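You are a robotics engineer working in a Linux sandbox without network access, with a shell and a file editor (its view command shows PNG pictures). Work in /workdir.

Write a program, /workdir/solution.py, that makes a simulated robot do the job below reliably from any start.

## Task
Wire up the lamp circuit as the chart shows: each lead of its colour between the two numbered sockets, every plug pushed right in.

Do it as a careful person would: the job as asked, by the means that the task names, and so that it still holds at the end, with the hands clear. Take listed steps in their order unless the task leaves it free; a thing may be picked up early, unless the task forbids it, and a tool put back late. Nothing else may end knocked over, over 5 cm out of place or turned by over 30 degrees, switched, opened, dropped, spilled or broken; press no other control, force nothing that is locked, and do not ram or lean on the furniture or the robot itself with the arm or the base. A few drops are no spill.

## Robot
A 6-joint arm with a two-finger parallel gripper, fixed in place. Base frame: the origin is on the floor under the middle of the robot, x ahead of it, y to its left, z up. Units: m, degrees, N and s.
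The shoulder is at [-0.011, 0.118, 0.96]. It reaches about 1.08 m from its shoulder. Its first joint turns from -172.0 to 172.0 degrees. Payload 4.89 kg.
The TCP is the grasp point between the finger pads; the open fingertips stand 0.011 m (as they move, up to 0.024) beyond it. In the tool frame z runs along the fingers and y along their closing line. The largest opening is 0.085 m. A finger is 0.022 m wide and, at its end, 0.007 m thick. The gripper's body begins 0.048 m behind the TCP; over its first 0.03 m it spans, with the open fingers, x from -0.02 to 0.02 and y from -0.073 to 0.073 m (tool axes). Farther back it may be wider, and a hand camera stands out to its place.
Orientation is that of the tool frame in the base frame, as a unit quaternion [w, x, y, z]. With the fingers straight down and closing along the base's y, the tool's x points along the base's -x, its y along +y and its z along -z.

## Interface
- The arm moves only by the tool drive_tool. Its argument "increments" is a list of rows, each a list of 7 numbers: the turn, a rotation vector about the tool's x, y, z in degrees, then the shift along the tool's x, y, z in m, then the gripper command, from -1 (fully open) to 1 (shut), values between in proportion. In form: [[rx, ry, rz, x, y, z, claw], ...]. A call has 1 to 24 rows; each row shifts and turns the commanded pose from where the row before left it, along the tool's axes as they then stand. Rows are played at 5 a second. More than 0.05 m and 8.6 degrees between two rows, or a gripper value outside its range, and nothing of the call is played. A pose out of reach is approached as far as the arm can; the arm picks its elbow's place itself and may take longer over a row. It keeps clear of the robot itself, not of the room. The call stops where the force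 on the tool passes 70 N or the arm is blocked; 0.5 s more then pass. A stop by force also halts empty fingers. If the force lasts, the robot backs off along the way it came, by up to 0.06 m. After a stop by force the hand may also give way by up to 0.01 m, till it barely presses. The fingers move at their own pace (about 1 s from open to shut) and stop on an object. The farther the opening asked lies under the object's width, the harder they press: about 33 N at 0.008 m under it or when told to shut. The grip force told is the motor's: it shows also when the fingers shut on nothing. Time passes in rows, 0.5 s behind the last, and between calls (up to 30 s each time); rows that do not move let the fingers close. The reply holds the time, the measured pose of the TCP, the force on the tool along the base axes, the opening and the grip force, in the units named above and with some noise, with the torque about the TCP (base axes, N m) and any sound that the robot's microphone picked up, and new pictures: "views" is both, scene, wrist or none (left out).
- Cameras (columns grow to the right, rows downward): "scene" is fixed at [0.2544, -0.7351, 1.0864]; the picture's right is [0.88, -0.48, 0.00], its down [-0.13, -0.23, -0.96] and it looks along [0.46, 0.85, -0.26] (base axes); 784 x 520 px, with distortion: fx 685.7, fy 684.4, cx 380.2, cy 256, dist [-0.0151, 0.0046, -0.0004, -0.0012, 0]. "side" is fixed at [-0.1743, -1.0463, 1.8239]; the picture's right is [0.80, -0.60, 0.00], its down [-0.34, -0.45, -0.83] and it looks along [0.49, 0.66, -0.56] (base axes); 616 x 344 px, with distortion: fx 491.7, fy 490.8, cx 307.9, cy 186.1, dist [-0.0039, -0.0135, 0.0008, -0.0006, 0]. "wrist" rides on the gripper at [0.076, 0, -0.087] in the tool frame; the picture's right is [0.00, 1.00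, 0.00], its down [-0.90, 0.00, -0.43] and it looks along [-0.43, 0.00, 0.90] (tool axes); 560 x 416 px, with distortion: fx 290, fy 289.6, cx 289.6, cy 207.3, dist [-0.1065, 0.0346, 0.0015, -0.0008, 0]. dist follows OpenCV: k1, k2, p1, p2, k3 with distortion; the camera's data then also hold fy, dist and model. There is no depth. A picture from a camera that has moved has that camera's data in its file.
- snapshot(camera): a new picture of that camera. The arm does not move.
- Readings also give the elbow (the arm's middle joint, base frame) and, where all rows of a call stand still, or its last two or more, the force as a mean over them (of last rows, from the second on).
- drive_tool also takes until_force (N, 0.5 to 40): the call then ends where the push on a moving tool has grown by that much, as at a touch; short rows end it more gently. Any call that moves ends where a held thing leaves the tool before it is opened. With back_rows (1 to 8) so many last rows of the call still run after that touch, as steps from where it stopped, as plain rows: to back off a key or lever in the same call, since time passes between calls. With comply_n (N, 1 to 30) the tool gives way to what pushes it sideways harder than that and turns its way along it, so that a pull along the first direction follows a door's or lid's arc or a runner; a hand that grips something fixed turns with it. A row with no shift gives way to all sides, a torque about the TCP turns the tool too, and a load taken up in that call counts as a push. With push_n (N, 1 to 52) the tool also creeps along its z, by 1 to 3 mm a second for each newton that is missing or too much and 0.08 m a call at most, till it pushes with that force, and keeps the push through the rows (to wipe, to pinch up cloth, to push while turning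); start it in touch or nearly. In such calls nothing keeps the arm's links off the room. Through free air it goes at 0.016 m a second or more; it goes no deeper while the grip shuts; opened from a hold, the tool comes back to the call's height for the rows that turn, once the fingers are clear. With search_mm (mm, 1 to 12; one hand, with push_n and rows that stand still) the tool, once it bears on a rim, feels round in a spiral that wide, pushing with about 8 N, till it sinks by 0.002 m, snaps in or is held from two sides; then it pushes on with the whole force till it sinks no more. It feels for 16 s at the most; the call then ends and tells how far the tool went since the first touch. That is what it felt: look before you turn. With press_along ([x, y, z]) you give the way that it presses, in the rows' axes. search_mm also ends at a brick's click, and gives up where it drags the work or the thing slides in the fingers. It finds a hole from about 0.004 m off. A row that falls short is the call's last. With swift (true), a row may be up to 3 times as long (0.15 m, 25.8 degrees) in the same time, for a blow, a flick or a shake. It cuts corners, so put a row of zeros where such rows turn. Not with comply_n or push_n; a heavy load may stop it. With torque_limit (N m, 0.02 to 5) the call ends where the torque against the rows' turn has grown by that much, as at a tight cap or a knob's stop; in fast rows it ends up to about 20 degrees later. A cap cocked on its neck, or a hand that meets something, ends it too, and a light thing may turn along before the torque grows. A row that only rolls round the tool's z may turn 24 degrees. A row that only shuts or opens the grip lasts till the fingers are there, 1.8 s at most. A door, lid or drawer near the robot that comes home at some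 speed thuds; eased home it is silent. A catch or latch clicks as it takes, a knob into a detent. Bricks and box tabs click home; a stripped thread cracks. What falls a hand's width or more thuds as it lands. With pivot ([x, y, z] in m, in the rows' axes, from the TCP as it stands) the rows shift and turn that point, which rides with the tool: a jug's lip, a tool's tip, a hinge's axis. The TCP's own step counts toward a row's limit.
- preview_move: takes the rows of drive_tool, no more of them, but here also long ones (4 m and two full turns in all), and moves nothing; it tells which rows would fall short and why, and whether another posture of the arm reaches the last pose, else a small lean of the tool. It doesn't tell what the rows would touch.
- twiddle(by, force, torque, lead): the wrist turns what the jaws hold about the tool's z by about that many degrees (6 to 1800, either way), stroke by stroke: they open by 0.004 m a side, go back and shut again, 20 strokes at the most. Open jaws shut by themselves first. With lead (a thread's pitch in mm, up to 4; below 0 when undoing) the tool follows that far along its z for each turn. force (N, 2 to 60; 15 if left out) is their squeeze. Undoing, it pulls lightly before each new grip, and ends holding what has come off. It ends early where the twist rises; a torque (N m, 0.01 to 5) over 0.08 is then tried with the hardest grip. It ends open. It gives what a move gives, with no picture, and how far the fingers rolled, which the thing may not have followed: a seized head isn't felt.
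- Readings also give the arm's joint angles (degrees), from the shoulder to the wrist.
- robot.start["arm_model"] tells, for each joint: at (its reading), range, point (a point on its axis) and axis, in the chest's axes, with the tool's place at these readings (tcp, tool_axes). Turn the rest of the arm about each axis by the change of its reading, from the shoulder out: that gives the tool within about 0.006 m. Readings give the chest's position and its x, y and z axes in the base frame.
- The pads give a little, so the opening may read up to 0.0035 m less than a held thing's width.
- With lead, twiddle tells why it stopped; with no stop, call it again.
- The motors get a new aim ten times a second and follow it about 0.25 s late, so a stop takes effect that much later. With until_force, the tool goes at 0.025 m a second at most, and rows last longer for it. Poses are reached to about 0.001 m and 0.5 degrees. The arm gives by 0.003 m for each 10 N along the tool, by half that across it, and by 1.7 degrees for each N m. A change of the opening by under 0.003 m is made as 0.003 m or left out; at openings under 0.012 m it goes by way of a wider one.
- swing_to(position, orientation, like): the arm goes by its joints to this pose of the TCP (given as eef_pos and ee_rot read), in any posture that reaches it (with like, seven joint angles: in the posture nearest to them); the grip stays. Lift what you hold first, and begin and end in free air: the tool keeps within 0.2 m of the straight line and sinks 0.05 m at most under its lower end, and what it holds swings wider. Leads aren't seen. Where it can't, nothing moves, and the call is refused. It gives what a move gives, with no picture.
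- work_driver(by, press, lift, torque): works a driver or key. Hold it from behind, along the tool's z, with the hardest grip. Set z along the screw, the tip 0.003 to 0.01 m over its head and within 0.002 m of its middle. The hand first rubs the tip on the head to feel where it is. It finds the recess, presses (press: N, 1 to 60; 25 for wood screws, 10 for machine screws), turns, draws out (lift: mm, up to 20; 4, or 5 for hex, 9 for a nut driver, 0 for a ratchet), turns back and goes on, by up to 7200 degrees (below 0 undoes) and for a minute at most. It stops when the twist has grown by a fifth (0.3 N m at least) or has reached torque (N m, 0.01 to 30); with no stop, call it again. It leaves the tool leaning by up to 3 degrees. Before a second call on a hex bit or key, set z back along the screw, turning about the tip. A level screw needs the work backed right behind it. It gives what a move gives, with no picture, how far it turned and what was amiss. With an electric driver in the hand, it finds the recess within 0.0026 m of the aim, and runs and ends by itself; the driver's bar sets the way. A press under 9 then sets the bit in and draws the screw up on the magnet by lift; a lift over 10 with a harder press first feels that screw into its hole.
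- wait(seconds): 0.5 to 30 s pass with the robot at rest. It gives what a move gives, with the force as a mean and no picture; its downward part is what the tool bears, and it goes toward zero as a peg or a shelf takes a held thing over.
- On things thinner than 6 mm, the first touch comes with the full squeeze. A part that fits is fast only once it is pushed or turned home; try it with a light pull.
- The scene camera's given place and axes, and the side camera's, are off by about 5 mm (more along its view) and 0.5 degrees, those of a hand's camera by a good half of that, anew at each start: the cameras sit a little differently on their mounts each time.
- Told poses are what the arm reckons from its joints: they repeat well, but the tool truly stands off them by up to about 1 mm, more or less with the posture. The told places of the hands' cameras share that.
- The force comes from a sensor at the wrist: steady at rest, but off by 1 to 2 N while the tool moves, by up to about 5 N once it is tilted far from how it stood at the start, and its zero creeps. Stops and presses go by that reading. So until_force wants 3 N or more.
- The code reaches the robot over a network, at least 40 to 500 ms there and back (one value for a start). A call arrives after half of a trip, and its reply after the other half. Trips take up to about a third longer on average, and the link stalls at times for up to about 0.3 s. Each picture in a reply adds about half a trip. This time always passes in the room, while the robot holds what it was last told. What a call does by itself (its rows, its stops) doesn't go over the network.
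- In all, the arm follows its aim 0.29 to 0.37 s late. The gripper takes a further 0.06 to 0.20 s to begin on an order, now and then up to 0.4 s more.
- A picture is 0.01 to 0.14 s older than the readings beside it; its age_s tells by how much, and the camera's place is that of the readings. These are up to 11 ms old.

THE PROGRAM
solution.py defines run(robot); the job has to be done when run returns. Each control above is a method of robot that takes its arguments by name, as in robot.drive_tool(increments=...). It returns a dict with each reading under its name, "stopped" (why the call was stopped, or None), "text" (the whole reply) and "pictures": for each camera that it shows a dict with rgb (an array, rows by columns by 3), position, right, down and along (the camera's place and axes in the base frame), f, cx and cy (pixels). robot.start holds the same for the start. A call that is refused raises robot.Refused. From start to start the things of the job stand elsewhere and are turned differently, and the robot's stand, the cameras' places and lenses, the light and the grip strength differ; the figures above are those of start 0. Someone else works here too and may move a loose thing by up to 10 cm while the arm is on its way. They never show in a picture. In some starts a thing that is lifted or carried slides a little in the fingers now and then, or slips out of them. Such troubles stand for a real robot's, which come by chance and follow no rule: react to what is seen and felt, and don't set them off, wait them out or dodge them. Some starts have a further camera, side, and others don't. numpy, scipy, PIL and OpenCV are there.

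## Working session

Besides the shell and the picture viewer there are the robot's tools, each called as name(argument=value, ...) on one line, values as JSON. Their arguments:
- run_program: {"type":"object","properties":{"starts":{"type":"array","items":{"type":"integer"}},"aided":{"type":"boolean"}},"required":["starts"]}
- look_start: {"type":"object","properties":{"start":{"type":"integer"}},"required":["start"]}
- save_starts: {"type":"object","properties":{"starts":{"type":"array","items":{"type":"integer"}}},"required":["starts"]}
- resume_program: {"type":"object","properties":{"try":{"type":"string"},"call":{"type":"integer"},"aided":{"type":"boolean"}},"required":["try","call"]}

Start 0 reads:
time_s: 0.0
eef_pos: [0.4507, 0.3889, 1.06]
ee_rot: [0.0, 0.0, 1.0, 0.0]
force: [0.0, 0.0, 0.0]
torque: [0.0, 0.0, 0.0]
grip_width: 0.0853
grasp_force: 0.0
joint angles: [30.8, 6.9, 0.0, 94.8, 101.7, 90.0, 30.8]
elbow: [0.1, 0.032, 1.382]
chest position: [0.0001, -0.0, 0.9602]
chest axes: [[1.0, -0.0004, 0.0], [0.0004, 1.0, 0.0], [0.0, 0.0, 1.0]]
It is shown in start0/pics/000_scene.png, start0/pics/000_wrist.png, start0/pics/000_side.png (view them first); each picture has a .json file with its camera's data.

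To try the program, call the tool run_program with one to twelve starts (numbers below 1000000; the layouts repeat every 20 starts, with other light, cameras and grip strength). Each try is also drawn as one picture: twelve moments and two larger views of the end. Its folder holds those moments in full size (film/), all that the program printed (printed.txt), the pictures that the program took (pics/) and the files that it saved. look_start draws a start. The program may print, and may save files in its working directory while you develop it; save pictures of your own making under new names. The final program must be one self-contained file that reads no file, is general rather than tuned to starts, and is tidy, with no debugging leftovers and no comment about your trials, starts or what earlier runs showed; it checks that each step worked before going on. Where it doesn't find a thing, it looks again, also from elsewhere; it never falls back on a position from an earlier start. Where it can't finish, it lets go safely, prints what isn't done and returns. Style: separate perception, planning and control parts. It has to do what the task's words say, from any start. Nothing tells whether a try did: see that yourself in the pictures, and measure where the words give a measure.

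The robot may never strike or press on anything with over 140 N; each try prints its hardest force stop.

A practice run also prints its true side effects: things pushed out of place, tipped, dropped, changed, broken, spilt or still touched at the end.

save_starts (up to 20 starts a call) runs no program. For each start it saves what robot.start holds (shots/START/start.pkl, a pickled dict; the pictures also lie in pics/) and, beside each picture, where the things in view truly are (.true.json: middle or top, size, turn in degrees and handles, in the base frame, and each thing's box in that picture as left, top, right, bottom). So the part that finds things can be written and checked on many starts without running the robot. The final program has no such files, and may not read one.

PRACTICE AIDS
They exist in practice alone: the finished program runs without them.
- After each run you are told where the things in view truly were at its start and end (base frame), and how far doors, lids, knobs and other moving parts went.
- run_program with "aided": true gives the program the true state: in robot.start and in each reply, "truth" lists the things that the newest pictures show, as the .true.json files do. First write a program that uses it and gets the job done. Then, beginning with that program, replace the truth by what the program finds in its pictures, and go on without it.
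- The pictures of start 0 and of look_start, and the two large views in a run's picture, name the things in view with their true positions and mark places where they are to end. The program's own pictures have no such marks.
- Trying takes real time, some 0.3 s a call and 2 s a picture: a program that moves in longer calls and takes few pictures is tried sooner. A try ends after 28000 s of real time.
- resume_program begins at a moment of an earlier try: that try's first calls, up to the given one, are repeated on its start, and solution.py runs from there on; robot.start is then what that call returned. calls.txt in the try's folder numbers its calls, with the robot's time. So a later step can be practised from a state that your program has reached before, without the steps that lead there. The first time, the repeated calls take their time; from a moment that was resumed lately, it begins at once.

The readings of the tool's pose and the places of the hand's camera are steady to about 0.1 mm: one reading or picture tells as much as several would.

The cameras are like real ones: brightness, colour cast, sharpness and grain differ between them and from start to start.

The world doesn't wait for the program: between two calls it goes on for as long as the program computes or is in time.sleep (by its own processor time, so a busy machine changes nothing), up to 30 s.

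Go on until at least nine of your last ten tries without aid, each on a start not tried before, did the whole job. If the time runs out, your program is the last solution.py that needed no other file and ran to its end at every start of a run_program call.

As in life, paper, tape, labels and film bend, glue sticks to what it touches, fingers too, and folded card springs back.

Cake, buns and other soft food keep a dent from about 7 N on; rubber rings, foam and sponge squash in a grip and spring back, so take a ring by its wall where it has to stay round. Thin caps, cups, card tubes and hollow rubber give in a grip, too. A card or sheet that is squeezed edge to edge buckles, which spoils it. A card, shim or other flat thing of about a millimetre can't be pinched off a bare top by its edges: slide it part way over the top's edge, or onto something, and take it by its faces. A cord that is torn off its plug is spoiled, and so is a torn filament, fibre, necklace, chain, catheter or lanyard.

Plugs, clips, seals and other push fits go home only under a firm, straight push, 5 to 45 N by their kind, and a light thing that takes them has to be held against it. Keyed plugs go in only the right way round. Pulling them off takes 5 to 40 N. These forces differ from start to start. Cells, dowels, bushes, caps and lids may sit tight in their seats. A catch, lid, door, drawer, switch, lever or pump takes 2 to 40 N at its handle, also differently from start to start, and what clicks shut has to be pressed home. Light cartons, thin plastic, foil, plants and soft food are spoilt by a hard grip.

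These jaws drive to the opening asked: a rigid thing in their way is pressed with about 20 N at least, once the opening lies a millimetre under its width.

```bash
cd /workdir; ls -laR . | head -50; cat start0/pics/*.json; nproc; free -g; python3 -c "import cv2, scipy, numpy; print(cv2.__version__, scipy.__version__, numpy.__version__)"; python3 --version; pip list 2>/dev/null
```

```text
.:
total 16
drwxr-xr-x  4 agent agent 4096 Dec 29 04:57 .
drwxr-xr-x 22 root  root  4096 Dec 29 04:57 ..
drwxr-xr-x  2 agent agent 4096 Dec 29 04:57 pics
drwxr-xr-x  3 agent agent 4096 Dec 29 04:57 start0

./pics:
total 8
drwxr-xr-x 2 agent agent 4096 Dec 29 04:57 .
drwxr-xr-x 4 agent agent 4096 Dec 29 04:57 ..

./start0:
total 12
drwxr-xr-x 3 agent agent 4096 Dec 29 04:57 .
drwxr-xr-x 4 agent agent 4096 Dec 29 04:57 ..
drwxr-xr-x 2 agent agent 4096 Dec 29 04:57 pics

./start0/pics:
total 1172
drwxr-xr-x 2 agent agent   4096 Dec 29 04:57 .
drwxr-xr-x 3 agent agent   4096 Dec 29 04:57 ..
-rw-r--r-- 1 agent agent    277 Jan  1  1970 000_scene.json
-rw-r--r-- 1 agent agent 560948 Jan  1  1970 000_scene.png
-rw-r--r-- 1 agent agent    280 Jan  1  1970 000_side.json
-rw-r--r-- 1 agent agent 313360 Jan  1  1970 000_side.png
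-rw-r--r-- 1 agent agent    273 Jan  1  1970 000_wrist.json
-rw-r--r-- 1 agent agent 299763 Jan  1  1970 000_wrist.png
{"position": [0.2544, -0.7351, 1.0864], "right": [0.8789, -0.477, 0.0], "down": [-0.1251, -0.2305, -0.965], "along": [0.4603, 0.8482, -0.2622], "f": 685.7, "cx": 380.2, "cy": 256.0, "fy": 684.4, "dist": [-0.0151, 0.0046, -0.0004, -0.0012, 0], "model": "radial", "age_s": 0.082}{"position": [-0.1743, -1.0463, 1.8239], "right": [0.8027, -0.5963, 0.0], "down": [-0.3359, -0.4522, -0.8262], "along": [0.4927, 0.6632, -0.5634], "f": 491.7, "cx": 307.9, "cy": 186.1, "fy": 490.8, "dist": [-0.0039, -0.0135, 0.0008, -0.0006, 0], "model": "radial", "age_s": 0.091}{"position": [0.3742, 0.389, 1.1466], "right": [0.0005, 1.0, 0.0009], "down": [0.9027, -0.0007, 0.4303], "along": [0.4303, 0.0006, -0.9027], "f": 290.0, "cx": 289.6, "cy": 207.3, "fy": 289.6, "dist": [-0.1065, 0.0346, 0.0015, -0.0008, 0], "model": "radial", "age_s": 0.091}2
               total        used        free      shared  buff/cache   available
Mem:               3           0           3           0           0           3
Swap:              0           0           0
4.12.0 1.16.1 2.3.5
Python 3.13.15
```

View /workdir/start0/pics/000_scene.png

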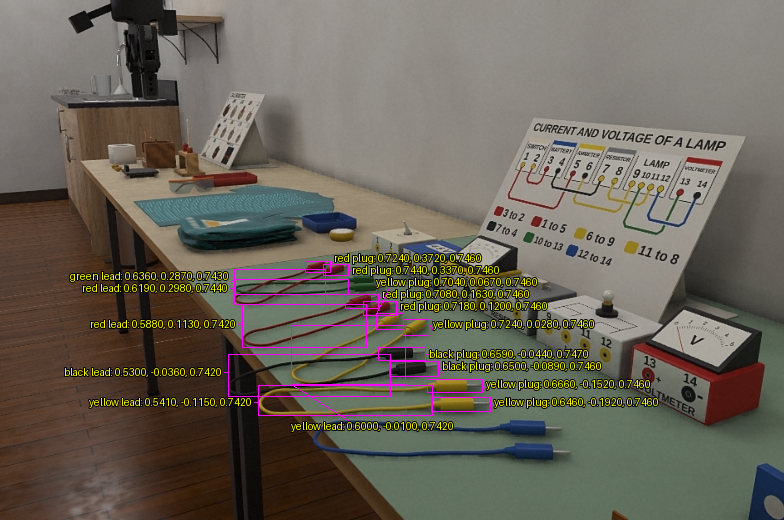

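View /workdir/start0/pics/000_wrist.png

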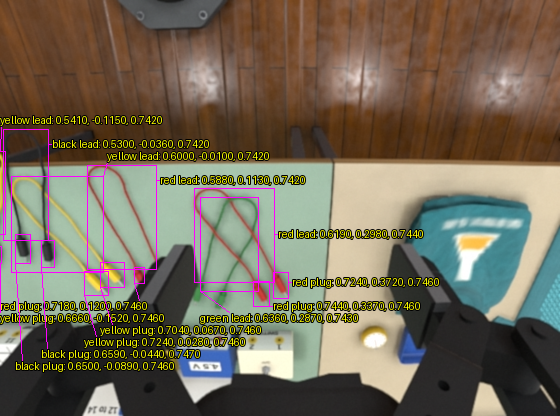

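View /workdir/start0/pics/000_side.png

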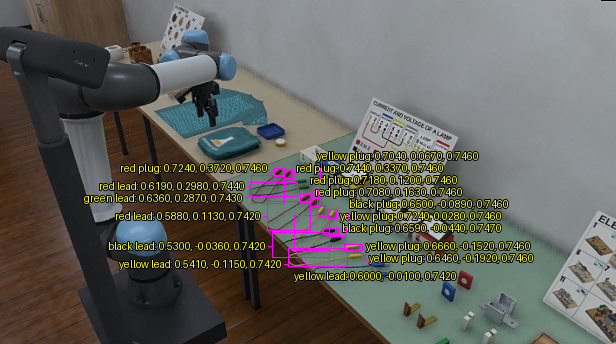

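save_starts(starts=[0,1,2,3,4,5,6,7,8,9,10,11,12,13,14,15,16,17,18,19])

```text
shots/0: start.pkl, pics/000_scene.true.json, pics/000_wrist.true.json, pics/000_side.true.json
shots/1: start.pkl, pics/000_scene.true.json, pics/000_wrist.true.json, pics/000_side.true.json
shots/2: start.pkl, pics/000_scene.true.json, pics/000_wrist.true.json, pics/000_side.true.json
shots/3: start.pkl, pics/000_scene.true.json, pics/000_wrist.true.json, pics/000_side.true.json
shots/4: start.pkl, pics/000_scene.true.json, pics/000_wrist.true.json, pics/000_side.true.json
shots/5: start.pkl, pics/000_scene.true.json, pics/000_wrist.true.json, pics/000_side.true.json
shots/6: start.pkl, pics/000_scene.true.json, pics/000_wrist.true.json, pics/000_side.true.json
shots/7: start.pkl, pics/000_scene.true.json, pics/000_wrist.true.json, pics/000_side.true.json
shots/8: start.pkl, pics/000_scene.true.json, pics/000_wrist.true.json, pics/000_side.true.json
shots/9: start.pkl, pics/000_scene.true.json, pics/000_wrist.true.json, pics/000_side.true.json
shots/10: start.pkl, pics/000_scene.true.json, pics/000_wrist.true.json, pics/000_side.true.json
shots/11: start.pkl, pics/000_scene.true.json, pics/000_wrist.true.json, pics/000_side.true.json
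shots/12: start.pkl, pics/000_scene.true.json, pics/000_wrist.true.json, pics/000_side.true.json
shots/13: start.pkl, pics/000_scene.true.json, pics/000_wrist.true.json, pics/000_side.true.json
shots/14: start.pkl, pics/000_scene.true.json, pics/000_wrist.true.json, pics/000_side.true.json
shots/15: start.pkl, pics/000_scene.true.json, pics/000_wrist.true.json, pics/000_side.true.json
shots/16: start.pkl, pics/000_scene.true.json, pics/000_wrist.true.json, pics/000_side.true.json
shots/17: start.pkl, pics/000_scene.true.json, pics/000_wrist.true.json, pics/000_side.true.json
shots/18: start.pkl, pics/000_scene.true.json, pics/000_wrist.true.json, pics/000_side.true.json
shots/19: start.pkl, pics/000_scene.true.json, pics/000_wrist.true.json, pics/000_side.true.json
```

```bash
cd /workdir; ls -R shots | head -40
```

```text
shots:
0
1
10
11
12
13
14
15
16
17
18
19
2
3
4
5
6
7
8
9

shots/0:
pics
start.pkl

shots/0/pics:
000_scene.json
000_scene.png
000_scene.true.json
000_side.json
000_side.png
000_side.true.json
000_wrist.json
000_wrist.png
000_wrist.true.json

shots/1:
pics
start.pkl
```

```bash
cd /workdir; cat shots/0/pics/000_scene.true.json; echo; python3 -c "
import pickle
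s=pickle.load(open('shots/0/start.pkl','rb'))
for k,v in s.items():
    if k=='pictures':
        for c,p in v.items(): print(c,{a:(b if a!='rgb' else b.shape) for a,b in p.items()})
    else: print(k,v)
"
```

```text
{"time_s": 0.0, "things": [{"name": "red lead", "centre": [0.588, 0.113, 0.742], "corners": [[0.514, 0.076, 0.742], [0.689, 0.113, 0.746], [0.68, 0.156, 0.746], [0.505, 0.115, 0.742]], "top_z": 0.746, "box": [242, 304, 366, 347]}, {"name": "red plug", "centre": [0.708, 0.163, 0.746], "size": [0.012, 0.012, 0.062], "yaw": -77.0, "tilt": 90, "foot_top_z": [0.74, 0.752], "box": [345, 294, 378, 308]}, {"name": "red plug", "centre": [0.718, 0.12, 0.746], "size": [0.012, 0.012, 0.062], "yaw": -77.0, "tilt": 90, "foot_top_z": [0.74, 0.752], "box": [363, 301, 396, 315]}, {"name": "red lead", "centre": [0.619, 0.298, 0.744], "corners": [[0.561, 0.24, 0.743], [0.718, 0.326, 0.746], [0.697, 0.361, 0.746], [0.54, 0.275, 0.742]], "top_z": 0.746, "box": [234, 269, 325, 304]}, {"name": "red plug", "centre": [0.724, 0.372, 0.746], "size": [0.012, 0.012, 0.062], "yaw": -68.0, "tilt": 90, "foot_top_z": [0.74, 0.752], "box": [305, 261, 330, 272]}, {"name": "red plug", "centre": [0.744, 0.337, 0.746], "size": [0.012, 0.012, 0.062], "yaw": -68.0, "tilt": 90, "foot_top_z": [0.74, 0.753], "box": [323, 264, 348, 275]}, {"name": "yellow lead", "centre": [0.541, -0.115, 0.742], "corners": [[0.62, -0.179, 0.746], [0.64, -0.139, 0.746], [0.477, -0.061, 0.741], [0.462, -0.098, 0.74]], "top_z": 0.746, "box": [258, 385, 432, 415]}, {"name": "yellow plug", "centre": [0.666, -0.152, 0.746], "size": [0.012, 0.012, 0.062], "yaw": -116.0, "tilt": 90, "foot_top_z": [0.74, 0.752], "box": [427, 379, 482, 392]}, {"name": "yellow plug", "centre": [0.646, -0.192, 0.746], "size": [0.012, 0.012, 0.062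], "yaw": -116.0, "tilt": 90, "foot_top_z": [0.74, 0.752], "box": [431, 397, 490, 411]}, {"name": "yellow lead", "centre": [0.6, -0.01, 0.742], "corners": [[0.539, -0.064, 0.742], [0.698, 0.015, 0.746], [0.678, 0.054, 0.746], [0.518, -0.03, 0.742]], "top_z": 0.746, "box": [291, 325, 405, 384]}, {"name": "yellow plug", "centre": [0.704, 0.067, 0.746], "size": [0.012, 0.012, 0.062], "yaw": -64.0, "tilt": 90, "foot_top_z": [0.74, 0.752], "box": [376, 313, 403, 329]}, {"name": "yellow plug", "centre": [0.724, 0.028, 0.746], "size": [0.012, 0.012, 0.062], "yaw": -63.0, "tilt": 90, "foot_top_z": [0.74, 0.752], "box": [403, 319, 429, 335]}, {"name": "black lead", "centre": [0.53, -0.036, 0.742], "corners": [[0.621, -0.084, 0.746], [0.631, -0.037, 0.748], [0.455, 0.0, 0.736], [0.448, -0.036, 0.736]], "top_z": 0.748, "box": [228, 354, 390, 396]}, {"name": "black plug", "centre": [0.659, -0.044, 0.747], "size": [0.012, 0.012, 0.062], "yaw": -104.0, "tilt": 88, "foot_top_z": [0.739, 0.754], "box": [378, 347, 425, 360]}, {"name": "black plug", "centre": [0.65, -0.089, 0.746], "size": [0.012, 0.012, 0.062], "yaw": -100.0, "tilt": 90, "foot_top_z": [0.74, 0.752], "box": [389, 361, 438, 376]}, {"name": "green lead", "centre": [0.636, 0.287, 0.743], "corners": [[0.719, 0.229, 0.746], [0.737, 0.269, 0.746], [0.568, 0.334, 0.743], [0.554, 0.3, 0.746]], "top_z": 0.746, "box": [235, 279, 348, 294]}]}
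stopped None
text time_s: 0.0
eef_pos: [0.4507, 0.3889, 1.06]
ee_rot: [0.0, 0.0, 1.0, 0.0]
force: [0.0, 0.0, 0.0]
torque: [0.0, 0.0, 0.0]
grip_width: 0.0853
grasp_force: 0.0
joint angles: [30.8, 6.9, 0.0, 94.8, 101.7, 90.0, 30.8]
elbow: [0.1, 0.032, 1.382]
chest position: [0.0001, -0.0, 0.9602]
chest axes: [[1.0, -0.0004, 0.0], [0.0004, 1.0, 0.0], [0.0, 0.0, 1.0]]
time_s 0.0
eef_pos [0.4507, 0.3889, 1.06]
ee_rot [0.0, 0.0, 1.0, 0.0]
force [0.0, 0.0, 0.0]
torque [0.0, 0.0, 0.0]
grip_width 0.0853
grasp_force 0.0
joint angles [30.8, 6.9, 0.0, 94.8, 101.7, 90.0, 30.8]
elbow [0.1, 0.032, 1.382]
chest position [0.0001, -0.0, 0.9602]
chest axes [[1.0, -0.0004, 0.0], [0.0004, 1.0, 0.0], [0.0, 0.0, 1.0]]
scene {'position': array([ 0.2544, -0.7351,  1.0864]), 'right': array([ 0.8789, -0.477 ,  0.    ]), 'down': array([-0.1251, -0.2305, -0.965 ]), 'along': array([ 0.4603,  0.8482, -0.2622]), 'f': 685.7, 'cx': 380.2, 'cy': 256.0, 'fy': 684.4, 'dist': array([-0.0151,  0.0046, -0.0004, -0.0012,  0.    ]), 'model': 'radial', 'age_s': 0.082, 'rgb': (520, 784, 3)}
wrist {'position': array([0.3742, 0.389 , 1.1466]), 'right': array([5.e-04, 1.e+00, 9.e-04]), 'down': array([ 9.027e-01, -7.000e-04,  4.303e-01]), 'along': array([ 4.303e-01,  6.000e-04, -9.027e-01]), 'f': 290.0, 'cx': 289.6, 'cy': 207.3, 'fy': 289.6, 'dist': array([-0.1065,  0.0346,  0.0015, -0.0008,  0.    ]), 'model': 'radial', 'age_s': 0.091, 'rgb': (416, 560, 3)}
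side {'position': array([-0.1743, -1.0463,  1.8239]), 'right': array([ 0.8027, -0.5963,  0.    ]), 'down': array([-0.3359, -0.4522, -0.8262]), 'along': array([ 0.4927,  0.6632, -0.5634]), 'f': 491.7, 'cx': 307.9, 'cy': 186.1, 'fy': 490.8, 'dist': array([-0.0039, -0.0135,  0.0008, -0.0006,  0.    ]), 'model': 'radial', 'age_s': 0.091, 'rgb': (344, 616, 3)}
arm_model {'at': [30.83, 6.91, 0.0, 94.84, 101.73, 89.99, 30.84], 'range': [[-170.0, 170.0], [-95.0, 112.0], [0.0, 0.0], [2.0, 164.0], [-66.0, 273.0], [-170.0, 170.0], [-175.0, 175.0]], 'point': [[0.06, 0.0, 0.0], [-0.0107, 0.1185, 0.0], [-0.0107, 0.1185, 0.0], [0.1003, 0.0322, 0.4219], [0.4299, 0.2289, 0.3421], [0.3648, 0.338, 0.3421], [0.4506, 0.3892, 0.242]], 'axis': [[0.0, 0.0, 1.0], [-0.5125, 0.8587, 0.0], [0.0, 0.0, 0.0], [-0.5125, 0.8587, 0.0], [0.5125, -0.8587, 0.0], [-0.8587, -0.5125, 0.0003], [-0.0004, 0.0001, -1.0]], 'slides': [False, False, False, False, False, False, False], 'tcp': [0.4506, 0.3892, 0.1], 'tool_axes': [[-1.0, 0.0002, 0.0004], [0.0002, 1.0, 0.0001], [-0.0004, 0.0001, -1.0]]}
```

View /workdir/shots/0/pics/000_scene.png

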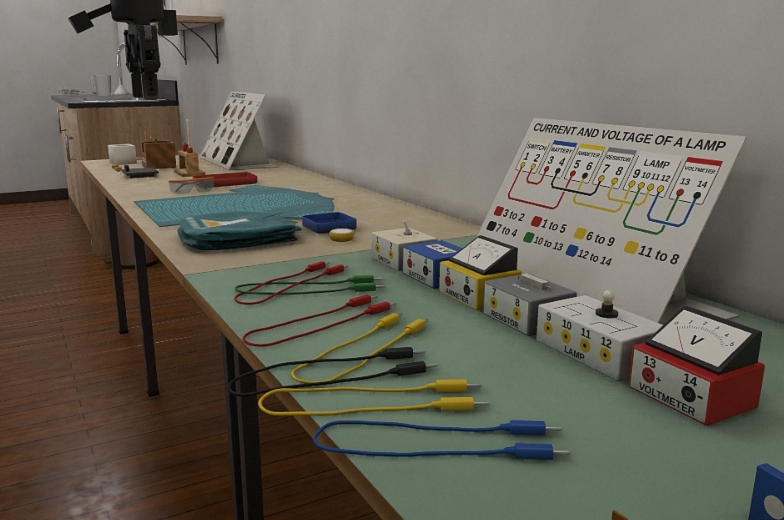

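```bash
cd /workdir; mkdir -p v; python3 -c "
import cv2, numpy as np
for g in range(5):
    ims=[cv2.imread(f'shots/{i}/pics/000_scene.png') for i in range(g*4,g*4+4)]
    print([i.shape for i in ims])
    ims=[cv2.resize(i,(784,520)) for i in ims]
    cv2.imwrite(f'v/scene{g}.png',np.vstack([np.hstack(ims[:2]),np.hstack(ims[2:])]))
"
python3 -c "
import pickle,json
for i in range(20):
    s=pickle.load(open(f'/workdir/shots/{i}/start.pkl','rb'))
    print(i,s['eef_pos'],s['ee_rot'],s['chest position'],[(c,p['rgb'].shape[:2],p['f']) for c,p in s['pictures'].items()], s['pictures']['scene']['position'])
    names=set()
    for c in s['pictures']:
        names|={t['name'] for t in json.load(open(f'/workdir/shots/{i}/pics/000_{c}.true.json'))['things']}
    print('   ',sorted(names))
"
```

```text
[(520, 784, 3), (520, 784, 3), (520, 784, 3), (520, 784, 3)]
[(520, 784, 3), (520, 784, 3), (520, 784, 3), (520, 784, 3)]
[(520, 784, 3), (520, 784, 3), (520, 784, 3), (520, 784, 3)]
[(520, 784, 3), (520, 784, 3), (520, 784, 3), (520, 784, 3)]
[(520, 784, 3), (520, 784, 3), (520, 784, 3), (520, 784, 3)]
0 [0.4507, 0.3889, 1.06] [0.0, 0.0, 1.0, 0.0] [0.0001, -0.0, 0.9602] [('scene', (520, 784), 685.7), ('wrist', (416, 560), 290.0), ('side', (344, 616), 491.7)] [ 0.2544 -0.7351  1.0864]
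    ['black lead', 'black plug', 'green lead', 'red lead', 'red plug', 'yellow lead', 'yellow plug']
1 [0.4411, -0.1675, 1.0857] [0.001, 0.001, 1.0, 0.0] [0.0001, 0.0002, 0.96] [('scene', (520, 784), 632.7), ('wrist', (416, 560), 290.0), ('side', (344, 616), 491.7)] [0.2491 0.647  1.5099]
    ['black lead', 'black plug', 'green lead', 'red lead', 'red plug', 'yellow lead', 'yellow plug']
2 [0.3749, 0.2439, 1.0753] [0.002, 0.002, 1.0, 0.001] [0.0001, 0.0001, 0.9598] [('scene', (520, 784), 581.1), ('wrist', (416, 560), 290.0), ('side', (344, 616), 491.7)] [0.3483 0.5941 1.587 ]
    ['black lead', 'black plug', 'green lead', 'red lead', 'red plug', 'yellow lead', 'yellow plug']
3 [0.5862, 0.0908, 1.0386] [0.0, 0.0, 1.0, 0.0] [-0.0, 0.0, 0.9601] [('scene', (520, 784), 620.7), ('wrist', (416, 560), 290.0), ('side', (344, 616), 400.8)] [0.2284 0.4681 1.6365]
    ['black lead', 'black plug', 'green lead', 'red lead', 'red plug', 'yellow lead', 'yellow plug']
4 [0.316, -0.3315, 1.0079] [0.0, 0.001, 1.0, -0.001] [-0.0001, 0.0001, 0.9599] [('scene', (520, 784), 648.6), ('wrist', (416, 560), 290.0), ('side', (344, 616), 386.7)] [0.3626 0.5006 1.5008]
    ['black lead', 'black plug', 'green lead', 'red lead', 'red plug', 'yellow lead', 'yellow plug']
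5 [0.3904, 0.4055, 1.0127] [0.0, -0.001, 1.0, 0.0] [0.0, 0.0001, 0.96] [('scene', (520, 784), 703.1), ('wrist', (416, 560), 290.0), ('side', (344, 616), 491.7)] [ 0.1048 -0.7339  1.1058]
    ['black lead', 'black plug', 'green lead', 'red lead', 'red plug', 'yellow lead', 'yellow plug']
6 [0.5598, 0.0256, 1.0132] [0.0, 0.001, 1.0, 0.0] [0.0, -0.0001, 0.9602] [('scene', (520, 784), 640.8), ('wrist', (416, 560), 290.0), ('side', (344, 616), 491.7)] [0.1307 0.5406 1.4635]
    ['black lead', 'black plug', 'green lead', 'red lead', 'red plug', 'yellow lead', 'yellow plug']
7 [0.5778, 0.0056, 1.0322] [0.0, 0.0, 1.0, 0.0] [-0.0, -0.0001, 0.9598] [('scene', (520, 784), 703.1), ('wrist', (416, 560), 290.0), ('side', (344, 616), 491.7)] [0.0518 0.6771 1.1373]
    ['black lead', 'black plug', 'green lead', 'red lead', 'red plug', 'yellow lead', 'yellow plug']
8 [0.5579, 0.057, 1.0983] [0.001, 0.0, 1.0, 0.0] [0.0002, -0.0, 0.9599] [('scene', (520, 784), 624.5), ('wrist', (416, 560), 290.0), ('side', (344, 616), 491.7)] [ 0.1571 -0.4829  1.3875]
    ['black lead', 'black plug', 'green lead', 'red lead', 'red plug', 'yellow lead', 'yellow plug']
9 [0.5403, -0.1415, 0.9962] [0.0, 0.001, 1.0, 0.0] [0.0001, 0.0001, 0.9599] [('scene', (520, 784), 636.7), ('wrist', (416, 560), 290.0), ('side', (344, 616), 491.7)] [0.1573 0.4879 1.3829]
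    ['black lead', 'black plug', 'green lead', 'red lead', 'red plug', 'yellow lead', 'yellow plug']
10 [0.479, -0.224, 1.0826] [0.0, 0.0, 1.0, -0.001] [0.0, -0.0001, 0.9602] [('scene', (520, 784), 610.9), ('wrist', (416, 560), 290.0), ('side', (344, 616), 491.7)] [0.3923 0.1473 1.7741]
    ['black lead', 'black plug', 'green lead', 'red lead', 'red plug', 'yellow lead', 'yellow plug']
11 [0.5568, 0.0599, 1.0218] [0.0, 0.001, 1.0, -0.001] [-0.0001, -0.0, 0.9599] [('scene', (520, 784), 600.4), ('wrist', (416, 560), 290.0), ('side', (344, 616), 491.7)] [0.342 0.724 1.471]
    ['black lead', 'black plug', 'green lead', 'red lead', 'red plug', 'yellow lead', 'yellow plug']
12 [0.6104, -0.0613, 1.0595] [0.0, 0.0, 1.0, 0.0] [-0.0, 0.0, 0.9599] [('scene', (520, 784), 699.8), ('wrist', (416, 560), 290.0), ('side', (344, 616), 424.4)] [0.081  0.6639 1.3745]
    ['black lead', 'black plug', 'green lead', 'red lead', 'red plug', 'yellow lead', 'yellow plug']
13 [0.5649, 0.1987, 1.0817] [0.0, 0.0, 1.0, 0.0] [-0.0, 0.0001, 0.9601] [('scene', (520, 784), 651.2), ('wrist', (416, 560), 290.0), ('side', (344, 616), 348.0)] [ 0.0381 -0.7148  1.0869]
    ['black lead', 'black plug', 'green lead', 'red lead', 'red plug', 'yellow lead', 'yellow plug']
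14 [0.4855, -0.1301, 1.0504] [0.0, 0.0, 1.0, 0.0] [-0.0, -0.0001, 0.96] [('scene', (520, 784), 637.1), ('wrist', (416, 560), 290.0), ('side', (344, 616), 491.7)] [0.1157 0.7324 1.2498]
    ['black lead', 'black plug', 'green lead', 'red lead', 'red plug', 'yellow lead', 'yellow plug']
15 [0.5591, 0.0451, 1.0786] [0.001, 0.0, 1.0, 0.0] [-0.0002, 0.0, 0.96] [('scene', (520, 784), 614.5), ('wrist', (416, 560), 290.0), ('side', (344, 616), 372.9)] [0.2586 0.724  1.1548]
    ['black lead', 'black plug', 'green lead', 'red lead', 'red plug', 'yellow lead', 'yellow plug']
16 [0.5675, -0.1948, 1.0089] [0.0, 0.001, 1.0, -0.001] [0.0, 0.0001, 0.9603] [('scene', (520, 784), 663.6), ('wrist', (416, 560), 290.0), ('side', (344, 616), 412.4)] [0.1862 0.5468 1.3713]
    ['black lead', 'black plug', 'green lead', 'red lead', 'red plug', 'yellow lead', 'yellow plug']
17 [0.5076, 0.2369, 0.9986] [0.0, 0.001, 1.0, 0.0] [-0.0002, 0.0001, 0.9601] [('scene', (520, 784), 685.3), ('wrist', (416, 560), 290.0), ('side', (344, 616), 339.3)] [0.2956 0.8841 1.1059]
    ['black lead', 'black plug', 'green lead', 'red lead', 'red plug', 'yellow lead', 'yellow plug']
18 [0.521, 0.207, 1.0485] [0.0, 0.001, 1.0, 0.0] [-0.0002, 0.0, 0.9598] [('scene', (520, 784), 703.1), ('wrist', (416, 560), 290.0), ('side', (344, 616), 491.7)] [0.1552 0.7274 1.1343]
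    ['black lead', 'black plug', 'green lead', 'red lead', 'red plug', 'yellow lead', 'yellow plug']
19 [0.4371, -0.2211, 1.0241] [0.001, 0.001, 1.0, 0.0] [0.0003, 0.0001, 0.9599] [('scene', (520, 784), 651.7), ('wrist', (416, 560), 290.0), ('side', (344, 616), 491.7)] [0.2687 0.7394 1.3659]
    ['black lead', 'black plug', 'green lead', 'red lead', 'red plug', 'yellow lead', 'yellow plug']
```

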